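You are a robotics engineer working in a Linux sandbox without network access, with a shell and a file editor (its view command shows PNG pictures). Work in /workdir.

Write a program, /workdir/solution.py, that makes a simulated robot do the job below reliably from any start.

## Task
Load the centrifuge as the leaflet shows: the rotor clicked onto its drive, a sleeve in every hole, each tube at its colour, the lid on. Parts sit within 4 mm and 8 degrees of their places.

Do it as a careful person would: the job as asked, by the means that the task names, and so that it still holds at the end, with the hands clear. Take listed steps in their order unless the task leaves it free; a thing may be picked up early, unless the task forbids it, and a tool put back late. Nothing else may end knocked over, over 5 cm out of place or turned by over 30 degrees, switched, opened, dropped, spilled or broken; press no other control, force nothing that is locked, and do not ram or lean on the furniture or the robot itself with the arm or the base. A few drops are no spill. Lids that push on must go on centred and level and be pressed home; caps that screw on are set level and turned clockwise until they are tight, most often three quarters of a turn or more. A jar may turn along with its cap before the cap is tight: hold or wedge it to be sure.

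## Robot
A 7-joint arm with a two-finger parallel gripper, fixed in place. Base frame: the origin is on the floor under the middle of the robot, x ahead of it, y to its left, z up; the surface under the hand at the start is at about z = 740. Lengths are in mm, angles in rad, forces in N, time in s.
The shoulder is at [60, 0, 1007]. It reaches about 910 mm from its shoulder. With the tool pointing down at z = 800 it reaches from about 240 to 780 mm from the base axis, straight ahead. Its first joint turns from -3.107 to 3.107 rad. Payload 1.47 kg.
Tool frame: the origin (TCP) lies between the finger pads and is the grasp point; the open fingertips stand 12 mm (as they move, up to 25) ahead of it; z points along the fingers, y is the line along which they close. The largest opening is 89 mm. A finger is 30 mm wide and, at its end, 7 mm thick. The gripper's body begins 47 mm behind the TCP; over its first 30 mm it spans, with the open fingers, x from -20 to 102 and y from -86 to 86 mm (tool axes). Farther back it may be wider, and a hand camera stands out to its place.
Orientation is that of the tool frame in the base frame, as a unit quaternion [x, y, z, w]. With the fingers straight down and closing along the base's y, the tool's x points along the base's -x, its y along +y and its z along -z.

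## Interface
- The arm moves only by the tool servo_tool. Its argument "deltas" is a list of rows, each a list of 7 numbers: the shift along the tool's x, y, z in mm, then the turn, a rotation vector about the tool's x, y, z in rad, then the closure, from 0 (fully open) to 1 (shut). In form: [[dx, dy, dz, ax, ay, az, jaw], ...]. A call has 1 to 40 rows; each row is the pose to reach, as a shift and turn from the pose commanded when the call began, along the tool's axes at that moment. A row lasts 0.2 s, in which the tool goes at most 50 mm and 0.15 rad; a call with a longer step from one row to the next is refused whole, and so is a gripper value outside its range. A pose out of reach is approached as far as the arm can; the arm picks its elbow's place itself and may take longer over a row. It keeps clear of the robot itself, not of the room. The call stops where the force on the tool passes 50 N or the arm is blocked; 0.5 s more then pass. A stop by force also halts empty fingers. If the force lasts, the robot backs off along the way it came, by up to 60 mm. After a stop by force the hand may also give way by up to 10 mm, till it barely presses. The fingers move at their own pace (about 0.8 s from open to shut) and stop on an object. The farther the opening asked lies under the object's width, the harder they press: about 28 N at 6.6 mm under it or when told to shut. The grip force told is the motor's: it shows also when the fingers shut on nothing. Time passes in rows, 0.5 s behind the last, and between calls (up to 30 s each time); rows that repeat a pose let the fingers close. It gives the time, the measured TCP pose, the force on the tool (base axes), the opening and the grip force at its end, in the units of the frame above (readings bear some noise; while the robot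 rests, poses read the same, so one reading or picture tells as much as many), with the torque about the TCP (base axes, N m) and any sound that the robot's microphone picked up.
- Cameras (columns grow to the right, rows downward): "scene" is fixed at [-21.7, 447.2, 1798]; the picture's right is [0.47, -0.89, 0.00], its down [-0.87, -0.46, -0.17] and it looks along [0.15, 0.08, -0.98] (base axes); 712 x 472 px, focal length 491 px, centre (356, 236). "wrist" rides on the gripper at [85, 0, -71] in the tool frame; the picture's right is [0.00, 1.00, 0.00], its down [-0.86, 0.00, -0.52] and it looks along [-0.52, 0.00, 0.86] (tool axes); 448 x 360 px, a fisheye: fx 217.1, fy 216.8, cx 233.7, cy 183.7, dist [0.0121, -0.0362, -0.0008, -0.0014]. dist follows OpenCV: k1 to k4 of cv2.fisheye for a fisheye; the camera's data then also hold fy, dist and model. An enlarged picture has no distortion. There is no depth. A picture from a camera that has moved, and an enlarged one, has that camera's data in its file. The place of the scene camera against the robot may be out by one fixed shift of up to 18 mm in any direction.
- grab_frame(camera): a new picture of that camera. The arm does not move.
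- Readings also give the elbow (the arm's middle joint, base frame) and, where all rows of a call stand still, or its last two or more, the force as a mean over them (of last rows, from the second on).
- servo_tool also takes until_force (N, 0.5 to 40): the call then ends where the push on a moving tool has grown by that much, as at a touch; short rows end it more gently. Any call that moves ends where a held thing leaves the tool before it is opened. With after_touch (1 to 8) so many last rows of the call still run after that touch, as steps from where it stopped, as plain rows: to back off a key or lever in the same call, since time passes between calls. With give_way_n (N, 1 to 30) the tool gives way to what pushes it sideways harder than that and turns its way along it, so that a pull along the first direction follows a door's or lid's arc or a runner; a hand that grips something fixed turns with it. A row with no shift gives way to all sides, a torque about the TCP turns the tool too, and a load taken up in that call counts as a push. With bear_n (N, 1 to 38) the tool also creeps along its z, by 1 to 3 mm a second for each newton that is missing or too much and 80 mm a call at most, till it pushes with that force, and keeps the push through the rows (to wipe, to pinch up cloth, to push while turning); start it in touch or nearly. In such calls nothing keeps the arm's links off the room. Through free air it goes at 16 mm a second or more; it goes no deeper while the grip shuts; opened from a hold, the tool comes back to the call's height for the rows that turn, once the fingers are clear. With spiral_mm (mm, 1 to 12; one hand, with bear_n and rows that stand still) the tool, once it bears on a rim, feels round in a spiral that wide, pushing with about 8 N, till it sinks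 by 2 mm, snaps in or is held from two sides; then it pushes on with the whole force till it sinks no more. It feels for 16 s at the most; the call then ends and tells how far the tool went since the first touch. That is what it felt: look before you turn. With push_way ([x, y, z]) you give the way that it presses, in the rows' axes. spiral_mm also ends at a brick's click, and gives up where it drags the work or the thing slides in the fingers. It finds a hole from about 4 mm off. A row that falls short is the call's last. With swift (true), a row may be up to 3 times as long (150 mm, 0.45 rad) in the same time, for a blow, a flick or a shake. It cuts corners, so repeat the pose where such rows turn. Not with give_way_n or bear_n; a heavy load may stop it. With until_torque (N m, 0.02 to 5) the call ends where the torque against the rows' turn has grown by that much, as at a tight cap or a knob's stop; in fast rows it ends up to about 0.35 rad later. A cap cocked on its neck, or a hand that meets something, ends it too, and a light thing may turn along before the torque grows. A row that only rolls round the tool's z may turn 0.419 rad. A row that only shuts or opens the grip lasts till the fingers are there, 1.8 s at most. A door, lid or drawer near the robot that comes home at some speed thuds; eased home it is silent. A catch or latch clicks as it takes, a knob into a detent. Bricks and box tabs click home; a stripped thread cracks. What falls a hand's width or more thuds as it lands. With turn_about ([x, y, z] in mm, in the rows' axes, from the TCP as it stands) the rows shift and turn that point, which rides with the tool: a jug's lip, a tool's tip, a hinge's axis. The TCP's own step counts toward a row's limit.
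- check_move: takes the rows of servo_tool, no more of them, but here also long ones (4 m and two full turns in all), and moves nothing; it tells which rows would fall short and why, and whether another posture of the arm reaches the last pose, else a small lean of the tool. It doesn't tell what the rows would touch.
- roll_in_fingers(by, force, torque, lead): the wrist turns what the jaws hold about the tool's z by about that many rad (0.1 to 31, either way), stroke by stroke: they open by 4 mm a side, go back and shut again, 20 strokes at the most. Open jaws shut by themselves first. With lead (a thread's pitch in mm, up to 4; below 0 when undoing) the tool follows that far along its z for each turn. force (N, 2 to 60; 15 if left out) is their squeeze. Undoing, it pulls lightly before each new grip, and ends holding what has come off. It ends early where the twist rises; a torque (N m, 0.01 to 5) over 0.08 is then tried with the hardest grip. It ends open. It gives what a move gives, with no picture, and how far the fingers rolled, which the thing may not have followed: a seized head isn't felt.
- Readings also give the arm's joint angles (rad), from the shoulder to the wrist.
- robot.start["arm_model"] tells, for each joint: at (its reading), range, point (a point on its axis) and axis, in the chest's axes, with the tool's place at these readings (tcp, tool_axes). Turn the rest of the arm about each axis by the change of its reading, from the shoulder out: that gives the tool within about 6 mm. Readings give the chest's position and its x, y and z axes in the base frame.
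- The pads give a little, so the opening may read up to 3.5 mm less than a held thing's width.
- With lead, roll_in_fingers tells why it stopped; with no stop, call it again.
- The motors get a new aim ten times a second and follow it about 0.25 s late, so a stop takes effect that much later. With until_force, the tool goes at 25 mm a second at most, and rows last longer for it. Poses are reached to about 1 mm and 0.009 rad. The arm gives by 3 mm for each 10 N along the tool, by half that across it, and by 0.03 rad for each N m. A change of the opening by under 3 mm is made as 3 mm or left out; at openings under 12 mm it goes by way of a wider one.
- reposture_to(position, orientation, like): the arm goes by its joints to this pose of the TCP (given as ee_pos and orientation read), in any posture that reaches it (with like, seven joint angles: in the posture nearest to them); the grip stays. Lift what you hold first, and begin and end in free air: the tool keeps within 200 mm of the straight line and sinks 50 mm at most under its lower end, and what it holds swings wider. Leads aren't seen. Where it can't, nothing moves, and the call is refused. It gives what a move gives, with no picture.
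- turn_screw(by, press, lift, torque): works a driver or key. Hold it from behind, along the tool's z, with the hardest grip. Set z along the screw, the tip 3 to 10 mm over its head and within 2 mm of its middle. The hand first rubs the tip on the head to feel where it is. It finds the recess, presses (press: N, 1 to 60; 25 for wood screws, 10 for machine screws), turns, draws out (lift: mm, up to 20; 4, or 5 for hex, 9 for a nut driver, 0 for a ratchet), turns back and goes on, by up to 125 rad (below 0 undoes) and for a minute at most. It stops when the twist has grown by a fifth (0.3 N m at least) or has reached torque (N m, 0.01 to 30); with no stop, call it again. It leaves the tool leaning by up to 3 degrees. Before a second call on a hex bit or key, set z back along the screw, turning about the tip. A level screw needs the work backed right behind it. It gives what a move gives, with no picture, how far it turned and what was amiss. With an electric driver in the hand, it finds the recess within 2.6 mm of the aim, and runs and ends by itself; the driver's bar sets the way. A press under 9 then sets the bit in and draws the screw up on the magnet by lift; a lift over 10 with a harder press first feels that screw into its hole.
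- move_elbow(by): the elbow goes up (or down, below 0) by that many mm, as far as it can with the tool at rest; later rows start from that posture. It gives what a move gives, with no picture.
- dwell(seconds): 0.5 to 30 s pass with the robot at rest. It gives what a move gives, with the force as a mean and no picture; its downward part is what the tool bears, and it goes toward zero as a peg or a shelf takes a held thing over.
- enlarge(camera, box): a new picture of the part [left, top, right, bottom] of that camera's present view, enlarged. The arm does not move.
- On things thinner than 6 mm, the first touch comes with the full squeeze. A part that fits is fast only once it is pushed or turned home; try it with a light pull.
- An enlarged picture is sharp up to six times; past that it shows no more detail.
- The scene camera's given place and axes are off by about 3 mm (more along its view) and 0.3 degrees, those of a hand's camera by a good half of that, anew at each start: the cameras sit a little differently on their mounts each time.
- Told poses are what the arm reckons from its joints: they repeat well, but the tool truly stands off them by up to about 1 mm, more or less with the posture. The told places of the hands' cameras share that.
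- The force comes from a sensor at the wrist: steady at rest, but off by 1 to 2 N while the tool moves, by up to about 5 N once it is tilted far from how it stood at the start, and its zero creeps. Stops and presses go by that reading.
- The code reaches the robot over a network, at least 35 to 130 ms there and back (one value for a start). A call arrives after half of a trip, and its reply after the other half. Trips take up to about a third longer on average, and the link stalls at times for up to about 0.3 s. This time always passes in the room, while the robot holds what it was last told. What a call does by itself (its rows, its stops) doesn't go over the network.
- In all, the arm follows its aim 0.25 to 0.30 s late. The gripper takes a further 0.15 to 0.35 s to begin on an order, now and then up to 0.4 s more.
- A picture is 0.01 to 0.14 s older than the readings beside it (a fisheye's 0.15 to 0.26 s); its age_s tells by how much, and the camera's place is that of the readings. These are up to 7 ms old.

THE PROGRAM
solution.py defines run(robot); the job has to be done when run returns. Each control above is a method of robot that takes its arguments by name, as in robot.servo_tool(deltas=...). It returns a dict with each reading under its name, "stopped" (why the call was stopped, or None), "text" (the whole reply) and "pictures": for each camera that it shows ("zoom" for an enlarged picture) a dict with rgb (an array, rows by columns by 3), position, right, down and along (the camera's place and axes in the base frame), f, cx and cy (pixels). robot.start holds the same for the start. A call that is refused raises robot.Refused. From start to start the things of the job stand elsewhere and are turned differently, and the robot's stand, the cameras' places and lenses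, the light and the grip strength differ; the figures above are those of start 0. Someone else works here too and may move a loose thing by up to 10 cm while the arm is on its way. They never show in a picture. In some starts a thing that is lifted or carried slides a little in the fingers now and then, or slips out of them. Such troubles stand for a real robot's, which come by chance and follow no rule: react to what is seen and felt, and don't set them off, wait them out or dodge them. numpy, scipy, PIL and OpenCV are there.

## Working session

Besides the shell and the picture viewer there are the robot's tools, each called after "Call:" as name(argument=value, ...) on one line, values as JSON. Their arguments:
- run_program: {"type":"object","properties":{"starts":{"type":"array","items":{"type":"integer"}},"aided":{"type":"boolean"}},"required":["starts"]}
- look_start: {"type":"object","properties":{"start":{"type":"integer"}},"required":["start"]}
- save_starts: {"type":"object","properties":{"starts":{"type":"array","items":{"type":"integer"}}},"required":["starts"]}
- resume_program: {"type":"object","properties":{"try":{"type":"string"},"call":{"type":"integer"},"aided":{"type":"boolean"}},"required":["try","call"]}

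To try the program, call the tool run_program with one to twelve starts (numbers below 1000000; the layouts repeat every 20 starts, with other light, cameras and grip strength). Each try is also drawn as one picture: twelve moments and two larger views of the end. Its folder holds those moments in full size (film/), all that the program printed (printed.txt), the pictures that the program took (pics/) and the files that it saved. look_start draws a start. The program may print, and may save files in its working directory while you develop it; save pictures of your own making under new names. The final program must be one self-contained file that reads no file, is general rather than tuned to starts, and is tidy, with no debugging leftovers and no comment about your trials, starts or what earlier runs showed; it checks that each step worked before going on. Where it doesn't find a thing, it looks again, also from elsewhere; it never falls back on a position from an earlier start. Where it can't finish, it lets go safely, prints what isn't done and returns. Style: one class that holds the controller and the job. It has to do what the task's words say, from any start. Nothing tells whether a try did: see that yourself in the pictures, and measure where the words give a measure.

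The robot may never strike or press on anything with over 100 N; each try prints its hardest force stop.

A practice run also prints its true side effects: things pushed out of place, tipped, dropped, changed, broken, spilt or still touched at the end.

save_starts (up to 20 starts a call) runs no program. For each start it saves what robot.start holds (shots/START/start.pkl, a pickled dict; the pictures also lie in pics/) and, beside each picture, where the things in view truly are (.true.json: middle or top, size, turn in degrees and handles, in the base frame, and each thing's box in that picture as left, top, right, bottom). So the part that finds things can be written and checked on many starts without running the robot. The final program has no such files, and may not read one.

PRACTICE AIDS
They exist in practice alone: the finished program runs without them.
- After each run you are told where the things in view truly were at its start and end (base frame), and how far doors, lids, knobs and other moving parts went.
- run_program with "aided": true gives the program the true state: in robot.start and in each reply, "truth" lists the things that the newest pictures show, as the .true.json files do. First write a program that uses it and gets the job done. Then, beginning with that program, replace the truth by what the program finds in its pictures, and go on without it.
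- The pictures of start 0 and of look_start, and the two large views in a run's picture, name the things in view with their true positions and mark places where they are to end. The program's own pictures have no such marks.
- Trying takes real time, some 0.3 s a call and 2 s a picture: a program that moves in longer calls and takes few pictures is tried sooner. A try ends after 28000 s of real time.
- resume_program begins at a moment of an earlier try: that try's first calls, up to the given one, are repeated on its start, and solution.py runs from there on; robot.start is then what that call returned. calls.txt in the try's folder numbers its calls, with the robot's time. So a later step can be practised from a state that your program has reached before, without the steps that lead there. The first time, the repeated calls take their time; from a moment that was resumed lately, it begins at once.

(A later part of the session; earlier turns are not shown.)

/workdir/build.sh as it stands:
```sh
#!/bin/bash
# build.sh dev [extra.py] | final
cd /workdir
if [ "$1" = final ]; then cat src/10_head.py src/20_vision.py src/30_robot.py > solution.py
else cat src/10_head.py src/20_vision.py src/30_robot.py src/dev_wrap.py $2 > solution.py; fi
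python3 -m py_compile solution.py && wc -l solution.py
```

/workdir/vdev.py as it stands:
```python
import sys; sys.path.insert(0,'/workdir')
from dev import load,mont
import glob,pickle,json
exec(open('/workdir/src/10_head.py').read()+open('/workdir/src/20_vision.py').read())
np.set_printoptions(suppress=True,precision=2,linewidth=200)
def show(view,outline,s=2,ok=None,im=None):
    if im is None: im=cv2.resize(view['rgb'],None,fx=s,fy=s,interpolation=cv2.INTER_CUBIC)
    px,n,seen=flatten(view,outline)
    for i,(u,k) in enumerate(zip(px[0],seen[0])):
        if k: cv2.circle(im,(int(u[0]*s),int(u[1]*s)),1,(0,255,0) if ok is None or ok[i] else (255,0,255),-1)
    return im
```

```bash
cd /workdir && sed -n 1,290p src/30_robot.py
```

```text
# ---------------------------------------------------------------- the robot and its job

class CentrifugeLoader:
    """Moves the arm, keeps track of what it has seen, and does the leaflet's steps.

    A step that goes wrong raises RuntimeError; load() then tries it again.
    """

    def __init__(self, robot):
        self.robot = robot
        self.arm = arm_of(robot.start)
        self.lens = robot.start["pictures"]["wrist"]
        self.camera_error = np.zeros(3)          # the camera's true place less its told one, in the tool frame
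        self.white = np.ones(3)                  # its colour cast
        self.jaw = 0.0
        self.shunned = []                        # poses that the arm would not go to, or that did not serve
        self.bowl = self.key = self.rotor = None
        self.loose, self.loaded = [], []         # things seen on the bench, things in the rotor
        self.held = self.origin = None           # the thing in the fingers (tool frame), and where it stood
        self.note(robot.start)
        self.aim = (self.position, self.axes)    # the pose last commanded

    # ------------------------------------------------------------ moving

    def note(self, reply):
        self.position = np.array(reply["ee_pos"], float)
        self.axes = Rotation.from_quat(reply["orientation"]).as_matrix()
        self.width = reply["grip_width"]
        return reply

    def arrived(self, reply, position, axes):
        """Take in the reply to a move, and make sure that a held thing is still there."""
        self.note(reply)
        self.aim = (self.position, self.axes) if reply["stopped"] else (position, axes)
        if self.held is not None and self.width < 2 * SHAPES[self.held["kind"]]["head"] - 6.0:
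            self.held = None
            raise RuntimeError("it left the fingers")
        return reply

    def move(self, position, axes=None, step=40.0, **options):
        """Go in a straight line, at most step mm a row."""
        start, start_axes = self.aim
        axes = start_axes if axes is None else axes
        shift, twist = (position - start) @ start_axes, turn_vector(start_axes.T @ axes)
        count = min(int(max(np.linalg.norm(shift) / step, np.linalg.norm(twist) / 0.12)) + 1, 40)
        rows = [np.r_[np.r_[shift, twist] * (row + 1) / count, self.jaw].tolist() for row in range(count)]
        return self.arrived(self.robot.servo_tool(deltas=rows, **options), position, axes)

    def glide(self, position, axes=None):
        """A move through free air, which has to get there."""
        axes = self.aim[1] if axes is None else axes
        for _ in range(2):
            reply = self.move(position, axes)
            if np.linalg.norm(self.position - position) < 2.5 or reply["stopped"]:
                break
            self.aim = (self.position, self.axes)
        if np.linalg.norm(self.position - position) > 6.0:
            raise RuntimeError("the arm fell short")

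    def set_opening(self, opening):
        self.jaw = float(np.clip(1 - opening / FULL_OPENING, 0, 1))
        self.arrived(self.robot.servo_tool(deltas=[[0.0] * 6 + [self.jaw]] * 3), *self.aim)

    def carrying_height(self, grip):
        """The TCP's height at which the hand, and what it holds, pass over everything."""
        highest = max([BOWL_TOP] + [part["top"][2] for part in self.loaded])
        return highest + 60.0 + (0.0 if grip is None else SHAPES[grip["kind"]]["length"] - 10.0)

    def rise(self):
        height = self.carrying_height(self.held)
        if self.position[2] < height - 5.0:
            self.glide(at_height(self.aim[0], height))

    def swing(self, position, axes):
        """Go by the joints into an easy posture; False where the arm will not."""
        joints, _ = solve(self.arm, position[None], axes[None])
        try:
            reply = self.robot.reposture_to(position=position.tolist(), like=joints[0].tolist(),
                                            orientation=Rotation.from_matrix(axes).as_quat().tolist())
        except self.robot.Refused:
            return False
        self.arrived(reply, position, axes)
        return True

    def travel(self, position, axes):
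        """Go up, across and down to a pose; by way of a place nearer the robot if need be."""
        self.rise()
        high = at_height(position, max(position[2], self.carrying_height(self.held)))
        near = at_height(480.0 * heading(bearing(self.position + position)), high[2])
        if not (self.swing(high, axes) or self.swing(near, self.axes) and self.swing(high, axes)):
            self.shunned.append((position, axes))
            raise RuntimeError("the arm found no way there")
        if np.linalg.norm(self.position - position) > 2.0:
            self.glide(position, axes)

    def bear(self, force, way, **options):
        """Creep along a way till the tool pushes with this force."""
        reply = self.robot.servo_tool(deltas=[[0.0] * 6 + [self.jaw]] * 6, bear_n=force,
                                      push_way=(way @ self.axes).tolist(), **options)
        return self.arrived(self.note(reply), self.position, self.axes)

    def feel_in(self, way):
        """From the rim of a hole, feel round for it and push in lightly."""
        self.move(self.aim[0] - 3.0 * way)
        self.bear(4.0, way, spiral_mm=5.0)
        self.move(self.aim[0] - 2.0 * way)

    # ------------------------------------------------------------ choosing poses

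    def obstacles(self):
        things = [part for part in [self.bowl, self.rotor] + self.loose + self.loaded if part is not None]
        column = (at_height(self.arm["pivots"][0], TABLE), UP, 400.0, COLUMN_RADIUS)
        return [column] + [cylinder for part in things for cylinder in cylinders(part)]

    def ease(self, stages, axes):
        """The joints' margin for tool poses, each through these stages of positions in one posture."""
        joints, margins = zip(*(solve(self.arm, positions, axes) for positions in stages))
        ease = np.where(np.ptp(joints, axis=0).max(1) < 1.2, np.min(margins, axis=0), -1.0)
        for position, shunned_axes in self.shunned:
            alike = np.linalg.norm(axes - shunned_axes, axis=(1, 2)) < 0.7
            ease[alike & (apart(stages[-1], position) < 30.0)] = -1.0
        return ease

    def best_pose(self, grip, goal, spins, approach, opening):
        """The best of the tool's poses that have a gripped thing at a goal, which they reach by this last shift.

        Gives its merit too: below 0 it will not do, and from 5 on the hand and the joints have room.
        """
        positions, axes = tool_poses(grip, goal, spins)
        points, room = hand_points(opening)
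        points = positions[:, None] + points @ axes.swapaxes(1, 2)
        points = np.stack([points - back * unit(approach) for back in (0.0, 12.0, 30.0)])
        gaps = points[..., 2] - TABLE
        for cylinder in self.obstacles():
            if apart(cylinder[0], goal["top"]) < 170.0 + cylinder[3]:
                gaps = np.minimum(gaps, gap_to(points, *cylinder))
        clearance = (gaps - room).min((0, 2))
        before = positions - approach
        ease = self.ease([positions, before, before * [1, 1, 0] + self.carrying_height(grip) * UP], axes)
        merit = np.minimum(clearance, 30.0 * ease)
        wrist = np.abs(turn_vector(axes @ self.axes.T)[:, 2])
        tilt = np.arccos(np.clip(-axes[:, 2, 2], -1, 1))
        best = np.argmax(np.minimum(merit, 5.0) + 0.1 * np.minimum(clearance, 12.0) - 2.0 * tilt - 0.05 * wrist)
        return merit[best], positions[best], axes[best]

    def plan_placing(self, grip, goal):
        """The pose in which the fingers let go of a thing at a goal, and its merit."""
        shape = SHAPES[grip["kind"]]
        if grip["kind"] in RODS:
            goal = sunk_by(goal, -self.free_fall(grip) - 2.0)
        spins = [0.0, np.pi] if grip["kind"] == "rotor" else SPINS
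        return self.best_pose(grip, goal, spins, (goal["sunk"] + LEAD_IN) * goal["axes"][:, 2], 2 * shape["head"] + 6.0)

    @staticmethod
    def free_fall(grip):
        """A sleeve or tube slides the last bit home by itself, so that the fingers stay clear."""
        shape = SHAPES[grip["kind"]]
        return max(1.5, shape["mouth"] + finger_reach(grip) + 2.5 - shape["seat"])

    def plan_grasp(self, part, goal):
        """The grip, and the tool's pose for it, that suit both where a thing is and where it goes."""
        kind, options = part["kind"], []
        pitches = (-0.2, 0.0, -0.44, 0.2, 0.44, -0.65, 0.65) if kind in RODS else (0.0, 0.2, 0.44, 0.65, -0.44)
        for pitch in pitches:
            grip = grip_on(kind, pitch, np.clip(-20.0 * np.sin(pitch), -8.0, 8.0))
            merit, position, axes = self.best_pose(grip, part, SPINS, -HOVER * UP, 2 * SHAPES[kind]["head"] + 14.0)
            if kind != "rotor":
                merit = min(merit, self.plan_placing(grip, goal)[0])
            options.append((merit, self.in_tool(part, position, axes), position, axes))
            if merit > 3.5:
                break
        return max(options, key=lambda option: option[0])

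    @staticmethod
    def in_tool(part, position, axes):
        return thing(part["kind"], (part["top"] - position) @ axes, axes.T @ part["axes"])

    def in_base(self, grip):
        return thing(grip["kind"], self.position + self.axes @ grip["top"], self.axes @ grip["axes"])

    # ------------------------------------------------------------ looking

    def look(self, point, half_width):
        """An enlarged wrist picture of so many mm round a point."""
        self.arrived(self.robot.dwell(seconds=0.5), *self.aim)
        up, right, ahead = ((point - self.position) @ self.axes - CAMERA_PLACE) @ turn(-CAMERA_PITCH * Y)
        lens, (rows, columns) = self.lens, self.lens["rgb"].shape[:2]
        centre = [lens["cx"], lens["cy"]] + lens["f"] * np.arctan2(np.hypot(up, right), ahead) * unit([right, -up])
        half = np.clip(lens["f"] * np.arctan(half_width / np.linalg.norm([up, right, ahead])), 38, 140)
        centre = np.clip(centre, half, [columns - half, rows - half])
        box = np.r_[centre - half, centre + half].round().astype(int).tolist()
        picture = dict(self.robot.enlarge(camera="wrist", box=box)["pictures"]["zoom"])
        picture["position"] = picture["position"] + self.axes @ self.camera_error
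        return masked(develop(picture, self.white), [self.position + hull @ self.axes.T for hull in hand_hulls(self.width)])

    def go_over(self, point, height, spins=SPINS[::2], offset=0.0):
        """Bring the hand so high over a point, at this x of the tool, leaning no more than it must."""
        outward = bearing(point - self.arm["pivots"][0])
        leans, spins = lattice([0.0, 0.2, 0.4, 0.6, 0.8], spins).T
        axes = frame(np.sin(leans)[:, None] * heading(outward) - np.cos(leans)[:, None] * UP, heading(outward + spins))
        positions = point - axes @ [offset, 0.0, height]
        ease = self.ease([positions], axes)
        ease[apart(positions, self.arm["pivots"][0]) < COLUMN_RADIUS + 120.0] = -1.0
        wrist = np.abs(turn_vector(axes @ self.axes.T)[:, 2])
        best = np.argmax(10.0 * np.minimum(ease, 0.1) - leans - 0.02 * wrist)
        if ease[best] < 0:
            return False
        self.travel(positions[best], axes[best])
        return True

    def view_over(self, place):
        """A wide picture of a place on the bench; None where the arm cannot take one."""
        point = at_height(place, TABLE + 60.0)
        try:
            return self.look(point, 205.0) if self.go_over(point, 300.0, offset=20.0) else None
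        except RuntimeError:
            return None

    def find_bowl(self):
        """Look first where the scene camera points, then all round the robot."""
        scene = self.robot.start["pictures"]["scene"]
        first = scene["position"] + scene["along"] * (TABLE - scene["position"][2]) / scene["along"][2]
        others = [reach * heading(angle) for reach in (420.0, 640.0) for angle in span(1.8, 0.45)]
        for place in [first] + sorted(others, key=lambda place: apart(place, first)):
            view = self.view_over(place)
            self.bowl = None if view is None else find_round(view, "bowl")
            if self.bowl is not None:
                return
        raise RuntimeError("the centrifuge was not found")

    def measure_bowl(self):
        """The rim, seen with the hand turned three ways, gives its middle and the camera's true place."""
        rows, seen = [0.1 * np.eye(5)[2:]], [np.zeros(3)]
        for spin in (-2.0, 2.0, 0.0):
            if self.go_over(self.bowl["top"], 120.0, [spin]):
                view = self.look(self.bowl["top"], 118.0)
                rim = search(view, self.bowl, lattice(span(8, 2), span(8, 2), span(6, 3), [0], [0], [0]), 1.5)
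                rim = fit(view, rim, [5, 5, 5, 0, 0, 0])
                if rim["support"] > 0.6:
                    rows.append(np.hstack([np.eye(3)[:, :2], -self.axes]))
                    seen.append(rim["top"] - BOWL_TOP * UP)
                    self.white = white_of(view)
        if len(rows) < 3:
            raise RuntimeError("the centrifuge's rim was not seen well")
        answer = np.linalg.lstsq(np.vstack(rows), np.concatenate(seen), rcond=None)[0]
        self.bowl, self.camera_error = thing("bowl", at_height(answer, BOWL_TOP)), self.camera_error + answer[2:]

    def measure_key(self):
        """How the flat end of the drive lies."""
        key = thing("key", at_height(self.bowl["top"], KEY_TOP))
        for spin in (0.0, 1.2, -1.2):
            if self.go_over(key["top"], 130.0, [spin], CAMERA_PLACE[0]):
                view = self.look(key["top"], 30.0)
                turned = search(view, key, lattice(span(2, 0.5), span(2, 0.5), [0], [0], [0], span(1.6, 0.08)), 2.0)
                turned = fit(view, turned, [1, 1, 3, 0, 0, 0.1])
                if turned["support"] > 0.6:
                    self.key = dict(key, axes=turned["axes"])
                    return
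        raise RuntimeError("the drive was not seen well")

    def look_over(self, place):
        """Renew what is known of the things round a place."""
        view = self.view_over(place)
        if view is None:
            return
        wanted = ("lid",) if self.rotor is not None else ("lid", "rotor")
        found = find_standing(view, RODS) + [find_round(view, kind) for kind in wanted]
        found = [part for part in found if part is not None and apart(part["top"], self.bowl["top"]) > BOWL_OUTER]
        self.loose = distinct(found + [part for part in self.loose if apart(part["top"], place) > 115.0])

    def survey(self, turned=0.0):
        """Look over the bench all round the bowl."""
        outward = bearing(self.bowl["top"] - self.arm["pivots"][0])
        for angle in np.arange(6) * np.pi / 3 + turned:
            self.look_over(self.bowl["top"] + 230.0 * heading(outward + angle))

    def look_closely(self, part):
        """A thing as seen from just over it; None if it is not where it was."""
        kind, shape = part["kind"], SHAPES[part["kind"]]
        view = self.look(middle_of(part), 60.0 if kind in RODS else shape["body"] + 25.0)
        spins, options = span(0.12, 0.04) if kind == "rotor" else [0], []
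        for guess in stands_of(part):
            guess = search(view, guess, lattice(span(7, 1), span(7, 1), [0], [0], [0], spins), 2.0)
            options.append(fit(view, guess, [3, 3, 0.3, 0, 0, 0.05 * (kind == "rotor")], 5.0))
        part = max(options, key=lambda option: option["support"] - 0.1 * (option["sunk"] > 0))
        if part["support"] < 0.55 or kind in RODS and not has_its_top(view, part):
            return None
        return with_bar_along_x(view, part) if kind == "rotor" else part

    def measure_held(self):
```

```bash
cd /workdir && sed -n 290,540p src/30_robot.py; cat src/dev_wrap.py; cat rec.py; cat tmp/exp.py
```

```text
    def measure_held(self):
        """How the held thing lies in the fingers; it may have slid or swung there."""
        part = self.in_base(centred(self.held))
        kind, basis = part["kind"], frame(part["axes"][:, 2], self.axes[:, 0])
        view = self.look(middle_of(part), 42.0 if kind in RODS else 125.0)
        slid = search(view, part, lattice(span(4, 2), [0], span(12, 1.5), [0], span(0.4, 0.04), [0]), 3.0, basis)
        options = [fit(view, part, [1.0, 0.5, 3, 0.01, 0.1, 0.03 * (kind == "rotor")], 6.0, basis, start)
                   for start in (part, slid)]
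        best = options[1] if options[1]["support"] > options[0]["support"] + 0.05 else options[0]
        if best["support"] > 0.45:
            self.held = self.in_tool(best, self.position, self.axes)
        return view

    def rotor_in(self, view, rod):
        """The loaded rotor as it lies in this picture, in which one more sleeve or tube is in the way."""
        knob = (self.rotor["top"], -UP, 22.0, SHAPES["rotor"]["head"])
        hidden = [knob] + [cylinder for part in self.loaded + [rod] for cylinder in cylinders(part)]
        seen = fit(masked(view, [hull_of(cylinder, 1.0) for cylinder in hidden]), self.rotor, [1.5, 1.5, 1.5, 0, 0, 0.01])
        return seen if seen["support"] > 0.5 else self.rotor

    # ------------------------------------------------------------ taking things

    def choose(self, kind, goal):
        """A thing of this kind that the hand can take, and the plan for it."""
        for turned in (None, 0.0, np.pi / 6):
            if turned is not None:
                self.survey(turned)
            parts = [part for part in self.loose if part["kind"] == kind]
            for part in sorted(parts, key=lambda part: -part["support"]):
                merit, grip, position, axes = self.plan_grasp(part, goal)
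                if merit > 0:
                    return part, grip, position, axes
        raise LookupError(f"no {NAMES[kind]} was found within reach")

    def pick_up(self, kind, goal):
        part, grip, position, axes = self.choose(kind, goal)
        self.loose = [other for other in self.loose if other is not part]
        diameter = 2 * SHAPES[kind]["head"]
        self.rise()
        self.set_opening(diameter + 14.0)
        self.travel(position + HOVER * UP, axes)
        seen = self.look_closely(part)
        if seen is None:
            self.shunned.append((position, axes))
            self.look_over(part["top"])
            raise RuntimeError("it is not where it was")
        position = position + seen["top"] - part["top"]
        if apart(seen["top"], part["top"]) > 1.5:
            self.glide(position + 0.7 * HOVER * UP)
        self.move(position, step=12.0, until_force=5.0)
        if self.position[2] > position[2] + 3.0:
            self.shunned.append((position, axes))
            self.glide(position + HOVER * UP)
            self.set_opening(FULL_OPENING)
            self.look_over(part["top"])
            raise RuntimeError("the fingers touched something on the way down")
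        self.set_opening(0.0)
        if abs(self.width - diameter + 0.5) > 3.0:
            self.set_opening(diameter + 14.0)
            self.look_over(part["top"])
            raise RuntimeError("the fingers did not get it")
        self.origin, self.held = seen, centred(self.in_tool(seen, self.position, self.axes))
        self.move(self.aim[0] + 35.0 * UP, step=12.0)
        self.rise()

    def let_go(self, way):
        """Open the fingers a little and draw them back along the way they came."""
        opening, self.held = 2 * SHAPES[self.held["kind"]]["head"] + 7.0, None
        self.set_opening(opening)
        self.move(self.aim[0] - 45.0 * way, step=15.0)

    def put_back(self):
        """Stand the held thing where it was taken from."""
        _, position, axes = self.best_pose(self.held, self.origin, SPINS, -HOVER * UP, self.width + 7.0)
        self.travel(position + 45.0 * UP, axes)
        self.move(position - 3.0 * UP, step=5.0, until_force=4.0)
        self.let_go(-UP)
        self.look_over(self.origin["top"])

    # ------------------------------------------------------------ putting things in

    def line_up(self, goal_of):
        """Bring the held thing in line with its goal, just short of entering, by sight.

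        goal_of(view) gives the goal, from a new picture where there is one. Returns the tool's pose at the goal.
        """
        goal = goal_of(None)
        merit, _, axes = self.plan_placing(self.held, goal)
        if merit < 0:
            raise RuntimeError("the hand has no room to put it in")
        for look in range(4):
            spin = np.arctan2(*(goal["axes"].T @ axes @ self.held["axes"])[1::-1, 0])
            if self.held["kind"] == "rotor":
                spin = np.pi * round(spin / np.pi)
            (position,), (axes,) = tool_poses(self.held, goal, [spin])
            short = position - (goal["sunk"] + LEAD_IN) * goal["axes"][:, 2]
            if look == 0:
                self.travel(short, axes)
            else:
                held = self.in_base(self.held)
                foot = sunk_by(held, SHAPES[held["kind"]]["length"])["top"]
                off = max(np.linalg.norm(across(end - goal["top"], goal["axes"][:, 2])) for end in (held["top"], foot))
                self.glide(short, axes)
                if off < 3.0:
                    break
            goal = goal_of(self.measure_held())
        return position, goal["axes"][:, 2]

    def put_in_rod(self, index):
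        kind = self.held["kind"]
        depth = seat_in(self.rotor, kind, index)["sunk"]

        def seat(view):
            if view is None:
                return seat_in(self.rotor, kind, index)
            return seat_in(self.rotor_in(self.look(self.rotor["top"], 85.0), self.in_base(self.held)), kind, index)

        for _ in range(3):
            position, way = self.line_up(seat)
            self.move(position - self.free_fall(self.held) * way, step=5.0, until_force=9.0, give_way_n=2.0)
            if (position - self.position) @ way > depth - 20.0:
                self.feel_in(way)
            if (position - self.position) @ way < depth - 20.0:
                break
            self.glide(position - (depth + LEAD_IN) * way)
        else:
            raise RuntimeError("it would not go into its hole")
        self.let_go(way)
        for spin in (None, 0.0, 2.0, -2.0):
            if spin is not None and not self.go_over(self.rotor["top"], 100.0, [spin]):
                continue
            proud = self.measure_seat(kind, index)
            if proud is not None and proud < 3.5:
                self.loaded.append(seat_in(self.rotor, kind, index))
                return
        raise RuntimeError("it is not seen in its hole")

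    def measure_seat(self, kind, index):
        """How far a sleeve or tube stands out of its seat; None if it is not there."""
        seat = seat_in(self.rotor, kind, index)
        view = self.look(seat["top"], 80.0)
        seat = seat_in(self.rotor_in(view, seat), kind, index)
        seen = search(view, seat, lattice(span(1, 1), span(1, 1), np.arange(-30, 4), [0], [0], [0]), 2.0, seat["axes"])
        seen = fit(view, seat, [0.5, 0.5, 20, 0.01, 0.01, 0], 5.0, seat["axes"], seen)
        if seen["support"] < 0.45 or not has_its_top(view, seen):
            return None
        return (seat["top"] - seen["top"]) @ seat["axes"][:, 2]

    def bowl_goal(self, kind, view=None):
        """Where the rotor or the lid sits; by the rim in a picture, if one is given."""
        top = at_height(self.bowl["top"], SHAPES[kind]["seat"])
        if view is not None:
            hidden = [hull_of(cylinder, 3.0) for cylinder in cylinders(self.in_base(self.held))]
            rim = fit(masked(view, hidden), self.bowl, [1.0, 1.0, 0.3, 0, 0, 0], 4.0)
            top = at_height(rim["top"], top[2]) if rim["support"] > 0.6 else top
        return thing(kind, top, self.key["axes"], SHAPES[kind]["entry"])

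    def put_in_rotor(self):
        for _ in range(3):
            position, way = self.line_up(lambda view: self.bowl_goal("rotor", view))
            self.move(position + 6.0 * way, step=4.0, until_force=5.0)
            if self.position[2] > position[2] + 4.0:
                self.feel_in(way)
            if self.position[2] < position[2] + 5.0:
                break
            self.glide(position - 42.0 * way)
        else:
            raise RuntimeError("it would not go onto the drive")
        for force in (15.0, 26.0, 30.0, 34.0, 38.0):
            if "snap" in self.bear(force, way)["text"]:
                break
        self.bear(1.0, way)
        self.move(self.aim[0] - 10.0 * way, step=2.0, until_force=6.0)
        if self.position[2] > position[2] + 4.0:
            raise RuntimeError("it came off the drive again")
        self.let_go(way)
        self.measure_rotor()

    def measure_rotor(self):
        rotor = self.bowl_goal("rotor")
        for spin in (0.0, 1.2, -1.2):
            if self.go_over(rotor["top"], 110.0, [spin], 30.0):
                view = self.look(rotor["top"], 90.0)
                seen = search(view, rotor, lattice(span(2, 2), span(2, 2), [0], [0], [0], span(0.52, 0.03)), 1.5)
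                seen = fit(view, seen, [2, 2, 3, 0, 0, 0.05])
                if seen["support"] > 0.6 and abs(seen["top"][2] - rotor["top"][2]) < 4.0:
                    self.rotor = dict(rotor, axes=seen["axes"], colours=ring_colours(view, seen))
                    return
        raise RuntimeError("it is not seen on its drive")

    def put_on_lid(self):
        for _ in range(3):
            position, way = self.line_up(lambda view: self.bowl_goal("lid"))
            self.move(position + 10.0 * way, step=3.0, until_force=18.0)
            if self.position[2] < position[2] + 2.5:
                break
            self.glide(position - 30.0 * way)
        else:
            raise RuntimeError("it would not go onto the bowl")
        self.let_go(way)

    # ------------------------------------------------------------ the job

    def load(self, kind, index=None):
        """One step of the leaflet, tried until it has worked."""
        for _ in range(10):
            try:
                if self.held is None:
                    self.pick_up(kind, seat_in(self.rotor, kind, index) if kind in RODS else self.bowl_goal(kind))
                if kind in RODS:
                    return self.put_in_rod(index)
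                return self.put_in_rotor() if kind == "rotor" else self.put_on_lid()
            except RuntimeError as trouble:
                last = trouble
        raise RuntimeError(f"the {NAMES[kind]}: {last}")

    def do_job(self):
        steps = ["the rotor", "the sleeves"] + [f"the {colour} tubes" for colour in COLOURS] + ["the lid"]
        try:
            self.find_bowl()
            self.measure_bowl()
            self.measure_key()
            self.survey()
            self.load("rotor")
            steps.pop(0)
            for kind in RODS:
                for index, colour in enumerate(self.rotor["colours"]):
                    if kind in ("sleeve", colour):
                        self.load(kind, index)
                steps.pop(0)
            self.load("lid")
        except (RuntimeError, LookupError, self.robot.Refused) as trouble:
            print(f"Not done: {', '.join(steps)}; {trouble}.")
        finally:
            self.stand_clear()

    def stand_clear(self):
        if self.held is not None:
            self.put_back()
        self.move(at_height(self.aim[0], max(self.position[2], SHAPES["lid"]["seat"] + 80.0)))


def run(robot):
    CentrifugeLoader(robot).do_job()


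# ================================================================ development only
import pickle as _pickle, time as _time, traceback as _tb, inspect as _inspect
np.set_printoptions(suppress=True, precision=1, linewidth=220)
_log = open("log.txt", "w")
_records = []
_state = dict(depth=0, call=0, truth=[], t=0.0)
def log(*a): print("  " * _state["depth"], *a, file=_log, flush=True)
def _fmt(v):
    if isinstance(v, dict) and "kind" in v:
        a = v["axes"]
        s = f"<{v['kind']} {v['top']} ax{np.round(a[:,2]*100).astype(int)}"
        if v["kind"] in ("rotor", "key"): s += f" yaw{np.degrees(bearing(a[:,0])):.1f}"
        if "support" in v: s += f" s={v['support']:.2f}"
        return s + ">"
    if isinstance(v, dict) and "rgb" in v: return f"pic{v.get('no')}"
    if isinstance(v, dict) and "text" in v: return "reply"
    if isinstance(v, (tuple, list)): return "(" + ", ".join(_fmt(x) for x in v) + ")"
    if isinstance(v, np.ndarray): return f"z{np.round(v[:,2]*100).astype(int)}x{np.degrees(bearing(v[:,0])):.0f}" if v.shape == (3, 3) else (str(v) if v.size < 8 else f"arr{v.shape}")
    if isinstance(v, (float, np.floating)): return f"{v:.2f}"
    if callable(v): return "fn"
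    return str(v)
class _Proxy:
    def __init__(s, robot): s._r = robot; s.start = robot.start; s.Refused = robot.Refused
    def __getattr__(s, name):
        def call(**kw):
            _state["call"] += 1
            try: rep = getattr(s._r, name)(**kw)
            except s._r.Refused as e:
                _state["call"] -= 1; log(f"{name} REFUSED {e}", {k: np.round(np.array(v) * (1 if k == "position" else 100)) for k, v in kw.items() if k != "deltas"}); raise
            if "truth" in rep: _state["truth"] = rep["truth"]
            _state["t"] = rep.get("t", 0)
            for p in rep.get("pictures", {}).values(): p["no"] = _state["call"]
            heard = [l for l in rep["text"].split("\n") if "heard" in l]
            if name not in ("dwell", "enlarge", "check_move", "grab_frame") or heard or rep.get("stopped"):
                extra = ""
                if name == "reposture_to": extra = f" q{np.round(np.array(rep['joint angles'])*100).astype(int)} dq{np.abs(np.array(rep['joint angles'])-kw['like']).max():.2f}"
                log(f"#{_state['call']} {name[:5]} t={rep['t']} p={rep['ee_pos']} F={rep['ft_force']} w={rep['grip_width']}", {k: v for k, v in kw.items() if k in ("until_force", "bear_n")} or "", (rep["stopped"] or "")[:70], *heard, extra)
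            return rep
        return call
def _slim(v):
    if isinstance(v, dict) and "rgb" in v:
        d = {k: v[k] for k in ("position", "right", "down", "along", "f", "cx", "cy", "no", "white") if k in v}
        d["freebits"] = np.packbits(v["free"] > 0.5); d["shape"] = v["free"].shape
        return d
    return v if not callable(v) else None
def _trace(owner, name, record=False):
    fn = owner[name] if isinstance(owner, dict) else getattr(owner, name)
    skip = 0 if isinstance(owner, dict) else 1
    def wrapped(*a, **k):
        quiet = _state.get("quiet")
        if quiet: return fn(*a, **k)
        if record: _state["quiet"] = True
        else: log(f"{name}({', '.join(_fmt(x) for x in a[skip:])})")
        _state["depth"] += 1; t0 = _time.process_time()
        try: out = fn(*a, **k)
        finally: _state["depth"] -= 1; _state["quiet"] = False
        if record:
            log(f"{name}({', '.join(_fmt(x) for x in a[skip:skip+2])}) -> {_fmt(out)} [{_time.process_time()-t0:.1f}s]")
            if not skip: _records.append((name, [_slim(x) for x in a], k, out, _state["truth"]))
        elif out is not None: log(f" -> {_fmt(out)}")
        return out
    if isinstance(owner, dict): owner[name] = wrapped
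    else: setattr(owner, name, wrapped)
for _n in ("fit", "find_round", "find_standing", "find_lying", "has_its_top"):
    if _n in globals(): _trace(globals(), _n, True)
for _n in ("plan_grasp", "plan_placing"): _trace(CentrifugeLoader, _n, True)
for _n in ("load", "pick_up", "put_back", "put_in_rod", "put_in_rotor", "put_on_lid", "survey", "look_over", "measure_bowl", "measure_key", "measure_rotor", "find_bowl", "look_closely", "measure_held", "measure_seat", "press_home", "recover", "set_down"):
    if hasattr(CentrifugeLoader, _n): _trace(CentrifugeLoader, _n)
_init = RuntimeError
class RuntimeError(_init):
    def __init__(s, *a):
        log("!!!!!! TROUBLE", *a); super().__init__(*a)
_mh = CentrifugeLoader.measure_held
def _mh2(self):
    a = centred(self.held); out = _mh(self); b = self.held
    log("HELD", a["kind"], "shift", (b["top"] - a["top"]) @ frame(a["axes"][:, 2], X), "turn", np.degrees(turn_vector(b["axes"] @ a["axes"].T)), "pitch %.0f" % np.degrees(np.arcsin(a["axes"][0, 2])))
    return out
CentrifugeLoader.measure_held = _mh2
def _truth(): return "; ".join(f"{t['name']} {t['centre']} tilt{t['tilt']} yaw{t['yaw']}" for t in _state["truth"] if any(k in t["name"] for k in ("sleeve", "sample", "rotor", "fuge lid")))
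_lid = CentrifugeLoader.put_on_lid
def _lid2(self):
    log("TRUTH before lid", _truth()); return _lid(self)
CentrifugeLoader.put_on_lid = _lid2
_survey = CentrifugeLoader.survey
def _survey2(self, *a, **k):
    out = _survey(self, *a, **k)
    log("LOOSE", len(self.loose), "camera_error", self.camera_error, "bowl", _fmt(self.bowl))
    for p in self.loose: log("   ", _fmt(p))
    return out
CentrifugeLoader.survey = _survey2
def run(robot):
    if "wrist" not in robot.start["pictures"]: robot.start["pictures"]["wrist"] = robot.grab_frame(camera="wrist")["pictures"]["wrist"]
    job = CentrifugeLoader(_Proxy(robot))
    try: DEV_MAIN(job) if "DEV_MAIN" in globals() else job.do_job()
    except Exception:
        log(_tb.format_exc()); print(_tb.format_exc()[-600:])
    finally:
        log("END t", _state["t"], "calls", _state["call"])
        _pickle.dump(_records, open("records.pkl", "wb"))
exec(open('/workdir/vdev.py').read())
import os,re
def records(run): return pickle.load(open(f'/workdir/runs/{run}/records.pkl','rb'))
_c={}; _w={}
def picfile(run,no):
    if run not in _c:
        calls=[l.split() for l in open(f'/workdir/runs/{run}/calls.txt') if l[0].isdigit()]
        nos=[int(c[0].rstrip(':')) for c in calls if 'enlarge' in c]
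        files=sorted(glob.glob(f'/workdir/runs/{run}/pics/*_zoom.png'),key=lambda f:int(os.path.basename(f).split('_')[0]))
        _c[run]=dict(zip(nos[-len(files):],files))
    return _c[run][no]
def white_run(run):
    if run not in _w:
        rs=[r for r in records(run) if r[0]=='fit' and r[1][1]['kind']=='bowl']
        _w[run]=white_of(load(picfile(run,rs[0][1][0]['no']))) if rs else np.ones(3)
    return _w[run]
def view_of(run,slim):
    p=load(picfile(run,slim['no'])); p.update({k:slim[k] for k in ('position','right','down','along','f','cx','cy','no')})
    v=develop(p,slim['white'] if 'white' in slim else white_run(run)); v['free']=np.unpackbits(slim['freebits'])[:np.prod(slim['shape'])].reshape(slim['shape']).astype(np.float32)
    return v
def drawn(view,parts,s=1.5,mask=True):
    im=cv2.resize(view['rgb'],None,fx=s,fy=s,interpolation=cv2.INTER_CUBIC)
    if mask:
        cs,_=cv2.findContours(cv2.resize(view['free'],None,fx=s,fy=s).astype(np.uint8),cv2.RETR_LIST,cv2.CHAIN_APPROX_SIMPLE); cv2.drawContours(im,cs,-1,(0,200,255),1)
    for p in parts:
        if p is not None: show(view,outline_of(p,view['position'],np.zeros((1,6)),np.eye(3)),s,im=im)
    return im
def shots(items,out='tmp/m0.png',cols=3,s=1.0):
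    ims=[];lab=[]
    for run,no in items:
        rs=[r for r in records(run) if isinstance(r[1][0],dict) and r[1][0].get('no')==no]
        if not rs: ims.append(cv2.resize(load(picfile(run,no))['rgb'],None,fx=s,fy=s)); lab.append(f'{run} {no}'); continue
        v=view_of(run,rs[0][1][0]); parts=[]
        for r in rs:
            if isinstance(r[3],dict): parts.append(r[3])
            elif isinstance(r[3],list): parts+=r[3]
        ims.append(drawn(v,parts,s)); lab.append(f'{run} {no}')
    mont(ims,out,cols,1.0,lab)
def after(run,key):
    L=open(f'/workdir/runs/{run}/log.txt').read().split('\n')
    return [int(re.search(r'pic(\d+)',l+L[i+1]).group(1)) for i,l in enumerate(L) if key in l and re.search(r'pic(\d+)',l+L[i+1])]
def nearest_truth(truth,p):
    name={'sleeve':'tube sleeve','rotor':'centrifuge rotor','lid':'centrifuge lid'}.get(p['kind'],p['kind']+' sample tube')
    tr=[t for t in truth if t['name']==name]
    if not tr: return None
    t=min(tr,key=lambda t:apart(np.array(t['centre']),middle_of(p)))
    return np.array([*t['centre'][:2],t['foot_top_z'][1]])
if __name__=='__main__' and len(sys.argv)>1:
    it=[]
    for a in sys.argv[1:]:
        if 'start' in a: run=a
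        else: it.append((run,int(a)))
    shots(it,cols=3 if len(it)>4 else 2,s=1.0 if len(it)>4 else 1.4)
def DEV_MAIN(job):
    job.find_bowl(); job.measure_bowl(); job.measure_key(); job.survey(); job.load("rotor")
    for i,kind in enumerate(("sleeve","red","sleeve","yellow","sleeve","blue","sleeve","red")):
        try:
            job.pick_up(kind, seat_in(job.rotor, kind, 0))
            job.held=None; job.set_opening(40.0); job.robot.dwell(seconds=3.0)
            job.look_over(job.origin["top"]); log("TRUTH", kind, job.origin["top"], _truth())
        except Exception as e: print(kind, e)
    job.survey(); job.robot.grab_frame(camera="scene")
```

```bash
cd /workdir && ./build.sh final && cp solution.py keep/v3.py && ls runs/023_start41 runs/023_start41/pics | head -80; grep -n "TRUTH" runs/023_start41/log.txt | cut -c1-200; cat vdev.py mont.py
```

```text
1141 solution.py
runs/023_start41:
calls.txt
film
film.png
log.txt
pics
printed.txt
records.pkl
solution.py

runs/023_start41/pics:
000_scene.json
000_scene.png
000_wrist.json
000_wrist.png
003_zoom.json
003_zoom.png
007_zoom.json
007_zoom.png
011_zoom.json
011_zoom.png
015_zoom.json
015_zoom.png
018_zoom.json
018_zoom.png
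022_zoom.json
022_zoom.png
025_zoom.json
025_zoom.png
029_zoom.json
029_zoom.png
033_zoom.json
033_zoom.png
037_zoom.json
037_zoom.png
041_zoom.json
041_zoom.png
047_zoom.json
047_zoom.png
057_zoom.json
057_zoom.png
076_zoom.json
076_zoom.png
082_zoom.json
082_zoom.png
093_zoom.json
093_zoom.png
099_zoom.json
099_zoom.png
110_zoom.json
110_zoom.png
116_zoom.json
116_zoom.png
127_zoom.json
127_zoom.png
133_zoom.json
133_zoom.png
144_zoom.json
144_zoom.png
150_zoom.json
150_zoom.png
160_zoom.json
160_zoom.png
166_zoom.json
166_zoom.png
176_zoom.json
176_zoom.png
182_zoom.json
182_zoom.png
193_zoom.json
193_zoom.png
198_zoom.json
198_zoom.png
209_zoom.json
209_zoom.png
213_zoom.json
213_zoom.png
216_zoom.json
216_zoom.png
219_zoom.json
117: TRUTH sleeve [405.4 414.8 805.9] tube sleeve [179.0, 389.0, 771.0] tilt0 yaw16.0; red sample tube [506.0, 450.0, 785.0] tilt0 yaw-45.0; tube sleeve [259.0, 351.0, 771.0] tilt0 yaw-169.0; yellow s
136: TRUTH red [506.4 450.2 826. ] tube sleeve [179.0, 389.0, 771.0] tilt0 yaw16.0; red sample tube [507.0, 450.0, 785.0] tilt0 yaw-56.0; tube sleeve [259.0, 351.0, 771.0] tilt0 yaw-169.0; yellow samp
156: TRUTH sleeve [388.  254.7 801.9] tube sleeve [179.0, 389.0, 771.0] tilt0 yaw16.0; red sample tube [507.0, 450.0, 785.0] tilt0 yaw-56.0; tube sleeve [259.0, 351.0, 771.0] tilt0 yaw-169.0; yellow s
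176: TRUTH yellow [538.5 417.6 826.1] tube sleeve [179.0, 389.0, 771.0] tilt0 yaw16.0; red sample tube [506.0, 450.0, 785.0] tilt0 yaw-56.0; tube sleeve [259.0, 351.0, 771.0] tilt0 yaw-169.0; yellow s
196: TRUTH sleeve [258.7 350.3 801.9] tube sleeve [178.0, 389.0, 771.0] tilt0 yaw16.0; red sample tube [506.0, 450.0, 785.0] tilt0 yaw-56.0; tube sleeve [210.0, 398.0, 752.0] tilt87 yaw-146.0; yellow 
215: TRUTH blue [473.3 482.5 826.1] tube sleeve [178.0, 389.0, 771.0] tilt0 yaw16.0; red sample tube [506.0, 450.0, 785.0] tilt0 yaw-56.0; tube sleeve [210.0, 398.0, 752.0] tilt87 yaw-146.0; yellow sa
236: TRUTH sleeve [470.6 348.6 806. ] tube sleeve [178.0, 389.0, 771.0] tilt0 yaw16.0; red sample tube [506.0, 450.0, 785.0] tilt0 yaw-56.0; tube sleeve [210.0, 398.0, 752.0] tilt87 yaw-146.0; yellow 
256: TRUTH red [471.9 415.1 826.1] tube sleeve [178.0, 389.0, 771.0] tilt0 yaw16.0; red sample tube [506.0, 450.0, 785.0] tilt0 yaw-56.0; tube sleeve [210.0, 398.0, 752.0] tilt87 yaw-146.0; yellow sam
import sys; sys.path.insert(0,'/workdir')
from dev import load,mont
import glob,pickle,json
exec(open('/workdir/src/10_head.py').read()+open('/workdir/src/20_vision.py').read())
np.set_printoptions(suppress=True,precision=2,linewidth=200)
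def show(view,outline,s=2,ok=None,im=None):
    if im is None: im=cv2.resize(view['rgb'],None,fx=s,fy=s,interpolation=cv2.INTER_CUBIC)
    px,n,seen=flatten(view,outline)
    for i,(u,k) in enumerate(zip(px[0],seen[0])):
        if k: cv2.circle(im,(int(u[0]*s),int(u[1]*s)),1,(0,255,0) if ok is None or ok[i] else (255,0,255),-1)
    return im
import sys
from PIL import Image, ImageDraw
def mont(files,out,cols=2,scale=1.0,labels=None):
    ims=[Image.open(f).convert('RGB') if isinstance(f,str) else Image.fromarray(f) for f in files]
    ims=[im.resize((int(im.width*scale),int(im.height*scale)),Image.LANCZOS) for im in ims]
    W=max(i.width for i in ims);H=max(i.height for i in ims)
    M=Image.new('RGB',(W*cols,H*((len(ims)+cols-1)//cols)))
    for j,im in enumerate(ims):
        lab=labels[j] if labels else (files[j].split('/')[-1] if isinstance(files[j],str) else str(j))
        ImageDraw.Draw(im).text((3,3),lab,fill=(255,0,255))
        M.paste(im,((j%cols)*W,(j//cols)*H))
    M.save(out)
if __name__=='__main__':
    mont(sys.argv[4:],sys.argv[1],int(sys.argv[2]),float(sys.argv[3]))
```

Call:
run_program(starts=[201,202,203,204])

```text
start 201: the program ran to its end; ended at 467 s after 344 calls; force stops 0; side effects: none; picture: runs/024_start201/film.png
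truly, at the start (base frame, mm): tube sleeve middle [179.0, 389.0, 771.0], turned 16.0 degrees; red sample tube middle [507.0, 450.0, 785.0], turned -45.0 degrees; tube sleeve middle [259.0, 351.0, 771.0], turned -169.0 degrees; yellow sample tube middle [440.0, 449.0, 785.0], turned -45.0 degrees; tube sleeve middle [388.0, 255.0, 771.0], turned -141.0 degrees; blue sample tube middle [505.0, 384.0, 785.0], turned -45.0 degrees; tube sleeve middle [406.0, 415.0, 775.0], turned -45.0 degrees; red sample tube middle [473.0, 416.0, 785.0], turned -45.0 degrees; tube sleeve middle [439.0, 382.0, 775.0], turned -45.0 degrees; yellow sample tube middle [539.0, 417.0, 785.0], turned -45.0 degrees; tube sleeve middle [471.0, 350.0, 775.0], turned -45.0 degrees; blue sample tube middle [474.0, 483.0, 785.0], turned -45.0 degrees; centrifuge lid middle [212.0, 765.0, 777.0], turned -40.0 degrees; centrifuge rotor middle [52.0, 608.0, 761.0], turned -50.0 degrees; bench centrifuge middle [297.0, 544.0, 796.0], turned -45.0 degrees; centrifuge tube rack middle [456.0, 399.0, 755.0], turned -45.0 degrees
truly, at the end (base frame, mm): centrifuge lid middle [297.0, 545.0, 882.0], turned -40.0 degrees; bench centrifuge middle [297.0, 544.0, 796.0], turned -45.0 degrees; centrifuge tube rack middle [455.0, 398.0, 755.0], turned -45.0 degrees; leaflet middle [521.0, 840.0, 873.0], turned -46.0 degrees; black test lead middle [45.0, 803.0, 743.0]; black banana plug middle [-41.0, 686.0, 747.0], turned -45.0 degrees

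start 202: the program ran to its end; ended at 525 s after 354 calls; force stops 0; side effects: none; picture: runs/024_start202/film.png
truly, at the start (base frame, mm): tube sleeve middle [287.0, 402.0, 771.0], turned -14.0 degrees; red sample tube middle [554.0, 524.0, 785.0], turned -45.0 degrees; tube sleeve middle [399.0, 362.0, 771.0], turned -161.0 degrees; yellow sample tube middle [488.0, 523.0, 785.0], turned -45.0 degrees; tube sleeve middle [404.0, 276.0, 771.0], turned 34.0 degrees; blue sample tube middle [553.0, 457.0, 785.0], turned -45.0 degrees; tube sleeve middle [454.0, 489.0, 775.0], turned -45.0 degrees; red sample tube middle [520.0, 490.0, 785.0], turned -45.0 degrees; tube sleeve middle [486.0, 456.0, 775.0], turned -45.0 degrees; yellow sample tube middle [587.0, 491.0, 785.0], turned -45.0 degrees; tube sleeve middle [460.0, 328.0, 771.0], turned -149.0 degrees; blue sample tube middle [522.0, 556.0, 785.0], turned -45.0 degrees; centrifuge lid middle [269.0, 799.0, 777.0], turned -45.0 degrees; centrifuge rotor middle [106.0, 660.0, 761.0], turned -146.0 degrees; bench centrifuge middle [332.0, 580.0, 796.0], turned -45.0 degrees; black banana plug middle [-5.0, 722.0, 747.0], turned -45.0 degrees
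truly, at the end (base frame, mm): tube sleeve middle [292.0, 621.0, 831.0], turned 74.0 degrees; red sample tube middle [247.0, 378.0, 749.0], turned 60.0 degrees; tube sleeve middle [348.0, 635.0, 830.0], turned -23.0 degrees; yellow sample tube middle [488.0, 522.0, 785.0], turned -45.0 degrees; tube sleeve middle [388.0, 594.0, 830.0], turned 4.0 degrees; blue sample tube middle [553.0, 457.0, 785.0], turned -45.0 degrees; tube sleeve middle [373.0, 539.0, 830.0], turned -95.0 degrees; red sample tube middle [369.0, 543.0, 842.0], turned -30.0 degrees; tube sleeve middle [317.0, 524.0, 830.0], turned 15.0 degrees; yellow sample tube middle [587.0, 491.0, 785.0], turned -45.0 degrees; tube sleeve middle [277.0, 565.0, 830.0], turned -16.0 degrees; blue sample tube middle [522.0, 556.0, 785.0], turned -45.0 degrees; centrifuge lid middle [269.0, 799.0, 777.0], turned -45.0 degrees; centrifuge rotor middle [332.0, 580.0, 836.0], turned 135.0 degrees; bench centrifuge middle [332.0, 580.0, 796.0], turned -45.0 degrees; centrifuge tube rack middle [503.0, 473.0, 755.0], turned -45.0 degrees
Not done: the red tubes, the yellow tubes, the blue tubes, the lid; the red tube: it is not where it was.

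start 203: the program ran to its end; ended at 534 s after 386 calls; force stops 0; side effects: none; picture: runs/024_start203/film.png
truly, at the start (base frame, mm): tube sleeve middle [273.0, 309.0, 771.0], turned -135.0 degrees; red sample tube middle [498.0, 453.0, 785.0], turned -46.0 degrees; tube sleeve middle [364.0, 280.0, 771.0], turned 82.0 degrees; yellow sample tube middle [431.0, 453.0, 785.0], turned -46.0 degrees; tube sleeve middle [383.0, 204.0, 771.0], turned -33.0 degrees; blue sample tube middle [495.0, 387.0, 785.0], turned -46.0 degrees; tube sleeve middle [396.0, 420.0, 775.0], turned -46.0 degrees; red sample tube middle [463.0, 420.0, 785.0], turned -46.0 degrees; tube sleeve middle [428.0, 387.0, 775.0], turned -46.0 degrees; yellow sample tube middle [529.0, 420.0, 785.0], turned -46.0 degrees; tube sleeve middle [460.0, 354.0, 775.0], turned -46.0 degrees; blue sample tube middle [466.0, 486.0, 785.0], turned -46.0 degrees; centrifuge lid middle [216.0, 767.0, 777.0], turned 130.0 degrees; centrifuge rotor middle [60.0, 613.0, 761.0], turned -49.0 degrees; tin lid middle [601.0, 191.0, 757.0], turned -45.0 degrees; centrifuge tube rack middle [446.0, 403.0, 755.0], turned -46.0 degrees
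truly, at the end (base frame, mm): centrifuge lid middle [297.0, 545.0, 882.0], turned 131.0 degrees; bench centrifuge middle [297.0, 544.0, 796.0], turned -45.0 degrees; centrifuge tube rack middle [444.0, 402.0, 755.0], turned -46.0 degrees; leaflet middle [574.0, 770.0, 873.0], turned -46.0 degrees; black test lead middle [45.0, 803.0, 743.0]; black banana plug middle [-41.0, 686.0, 747.0], turned -45.0 degrees

start 204: the program ran to its end; ended at 473 s after 344 calls; force stops 0; side effects: none; picture: runs/024_start204/film.png
truly, at the start (base frame, mm): tube sleeve middle [86.0, 436.0, 771.0], turned 60.0 degrees; red sample tube middle [408.0, 517.0, 785.0], turned -39.0 degrees; tube sleeve middle [226.0, 342.0, 771.0], turned -140.0 degrees; yellow sample tube middle [342.0, 509.0, 785.0], turned -39.0 degrees; tube sleeve middle [353.0, 376.0, 775.0], turned -39.0 degrees; blue sample tube middle [414.0, 451.0, 785.0], turned -39.0 degrees; tube sleeve middle [312.0, 472.0, 775.0], turned -39.0 degrees; red sample tube middle [378.0, 480.0, 785.0], turned -39.0 degrees; tube sleeve middle [348.0, 443.0, 775.0], turned -39.0 degrees; yellow sample tube middle [444.0, 488.0, 785.0], turned -39.0 degrees; tube sleeve middle [383.0, 414.0, 775.0], turned -39.0 degrees; blue sample tube middle [372.0, 546.0, 785.0], turned -39.0 degrees; centrifuge lid middle [127.0, 799.0, 777.0], turned -45.0 degrees; centrifuge rotor middle [-15.0, 650.0, 761.0], turned 132.0 degrees; centrifuge tube rack middle [363.0, 461.0, 755.0], turned -39.0 degrees; bench centrifuge middle [191.0, 580.0, 796.0], turned -45.0 degrees
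truly, at the end (base frame, mm): centrifuge lid middle [191.0, 581.0, 882.0], turned -45.0 degrees; bench centrifuge middle [191.0, 580.0, 796.0], turned -45.0 degrees; centrifuge tube rack middle [363.0, 461.0, 755.0], turned -39.0 degrees; leaflet middle [367.0, 864.0, 873.0], turned -47.0 degrees; black banana plug middle [-147.0, 722.0, 747.0], turned -45.0 degrees; black test lead middle [-61.0, 839.0, 743.0]
```

```bash
cd /workdir && head -c 1500 runs/024_start202/calls.txt; echo; tail -130 runs/024_start202/calls.txt | cut -c1-110 | head -70; ls runs/024_start202/pics | tail -40 | grep png
```

```text
1 2.5 s reposture_to
2 3.6 s dwell
3 3.7 s enlarge
4 7.5 s reposture_to
5 8.6 s dwell
6 8.8 s enlarge
7 14.2 s reposture_to
8 15.3 s dwell
9 15.4 s enlarge
10 18.6 s reposture_to
11 19.7 s dwell
12 19.9 s enlarge
13 21.5 s reposture_to
14 22.6 s dwell
15 22.8 s enlarge
16 24.5 s reposture_to
17 25.7 s dwell
18 25.8 s enlarge
19 29.0 s reposture_to
20 30.1 s dwell
21 30.3 s enlarge
22 33.5 s reposture_to
23 34.7 s dwell
24 34.8 s enlarge
25 38.1 s reposture_to
26 39.2 s dwell
27 39.4 s enlarge
28 43.2 s reposture_to
29 44.4 s dwell
30 44.5 s enlarge
31 48.6 s reposture_to
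32 49.7 s dwell
33 49.9 s enlarge
34 53.5 s servo_tool
35 55.5 s reposture_to
36 56.9 s servo_tool
37 58.0 s dwell
38 58.1 s enlarge
39 60.5 s servo_tool
40 62.2 s servo_tool
41 63.5 s servo_tool
42 65.5 s servo_tool
43 67.5 s reposture_to
44 68.7 s servo_tool
45 69.8 s dwell
46 70.0 s enlarge
47 71.8 s servo_tool
48 74.6 s servo_tool
49 75.5 s servo_tool
50 94.3 s servo_tool
51 95.2 s servo_tool
52 97.1 s servo_tool
53 99.0 s servo_tool
54 100.8 s servo_tool
55 102.1 s servo_tool
56 104.2 s servo_tool
57 105.7 s servo_tool
58 108.1 s reposture_to
59 109.2 s dwell
60 109.3 s enlarge
61 110.7 s servo_tool
62 112.5 s reposture_to
63 113.7 s servo_tool
64 114.8 s dwell
65 115.0 s enlarge
66 116.0 s servo_tool
67 117.8 s servo_tool
68 119.7 s servo_tool
69 121.0 s servo_tool
70 123.1 s servo_tool
71 126.1 s reposture_to
72 127.1 s servo_tool
73 128.2 s dwell
74 128.4 s enlarge
75 129.6 s dwell
76 129.7 s enlarge

224 354.8 s dwell
225 354.9 s enlarge
226 357.2 s servo_tool
227 359.1 s servo_tool
228 360.4 s servo_tool
229 362.0 s servo_tool
230 364.7 s reposture_to
231 366.9 s reposture_to
232 368.7 s reposture_to
233 369.8 s dwell
234 370.0 s enlarge
235 372.9 s reposture_to
236 374.1 s dwell
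237 374.2 s enlarge
238 376.3 s reposture_to
239 377.4 s dwell
240 377.6 s enlarge
241 380.6 s reposture_to
242 381.7 s dwell
243 381.9 s enlarge
244 384.7 s reposture_to
245 385.9 s dwell
246 386.0 s enlarge
247 389.1 s reposture_to
248 390.2 s dwell
249 390.3 s enlarge
250 393.7 s reposture_to
251 394.9 s dwell
252 395.0 s enlarge
253 396.7 s reposture_to
254 397.8 s dwell
255 398.0 s enlarge
256 400.0 s reposture_to
257 401.1 s dwell
258 401.2 s enlarge
259 404.0 s reposture_to
260 405.1 s dwell
261 405.3 s enlarge
262 408.0 s reposture_to
263 409.1 s dwell
264 409.2 s enlarge
265 411.3 s reposture_to
266 412.4 s dwell
267 412.5 s enlarge
268 415.0 s servo_tool
269 417.9 s reposture_to
270 419.0 s servo_tool
271 420.2 s dwell
272 420.3 s enlarge
273 421.4 s servo_tool
274 422.8 s reposture_to
275 424.0 s dwell
276 424.1 s enlarge
277 426.0 s servo_tool
278 427.3 s reposture_to
279 428.4 s servo_tool
280 429.5 s dwell
281 429.7 s enlarge
282 430.8 s servo_tool
283 432.3 s reposture_to
284 433.4 s dwell
285 433.6 s enlarge
286 435.5 s servo_tool
287 439.0 s reposture_to
288 440.2 s servo_tool
289 441.4 s dwell
290 441.5 s enlarge
291 442.6 s servo_tool
292 444.0 s reposture_to
293 445.1 s dwell
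303_zoom.png
306_zoom.png
312_zoom.png
316_zoom.png
321_zoom.png
325_zoom.png
331_zoom.png
335_zoom.png
340_zoom.png
344_zoom.png
349_zoom.png
354_zoom.png
359_zoom.png
363_zoom.png
368_zoom.png
373_zoom.png
378_zoom.png
386_zoom.png
392_zoom.png
396_zoom.png
```

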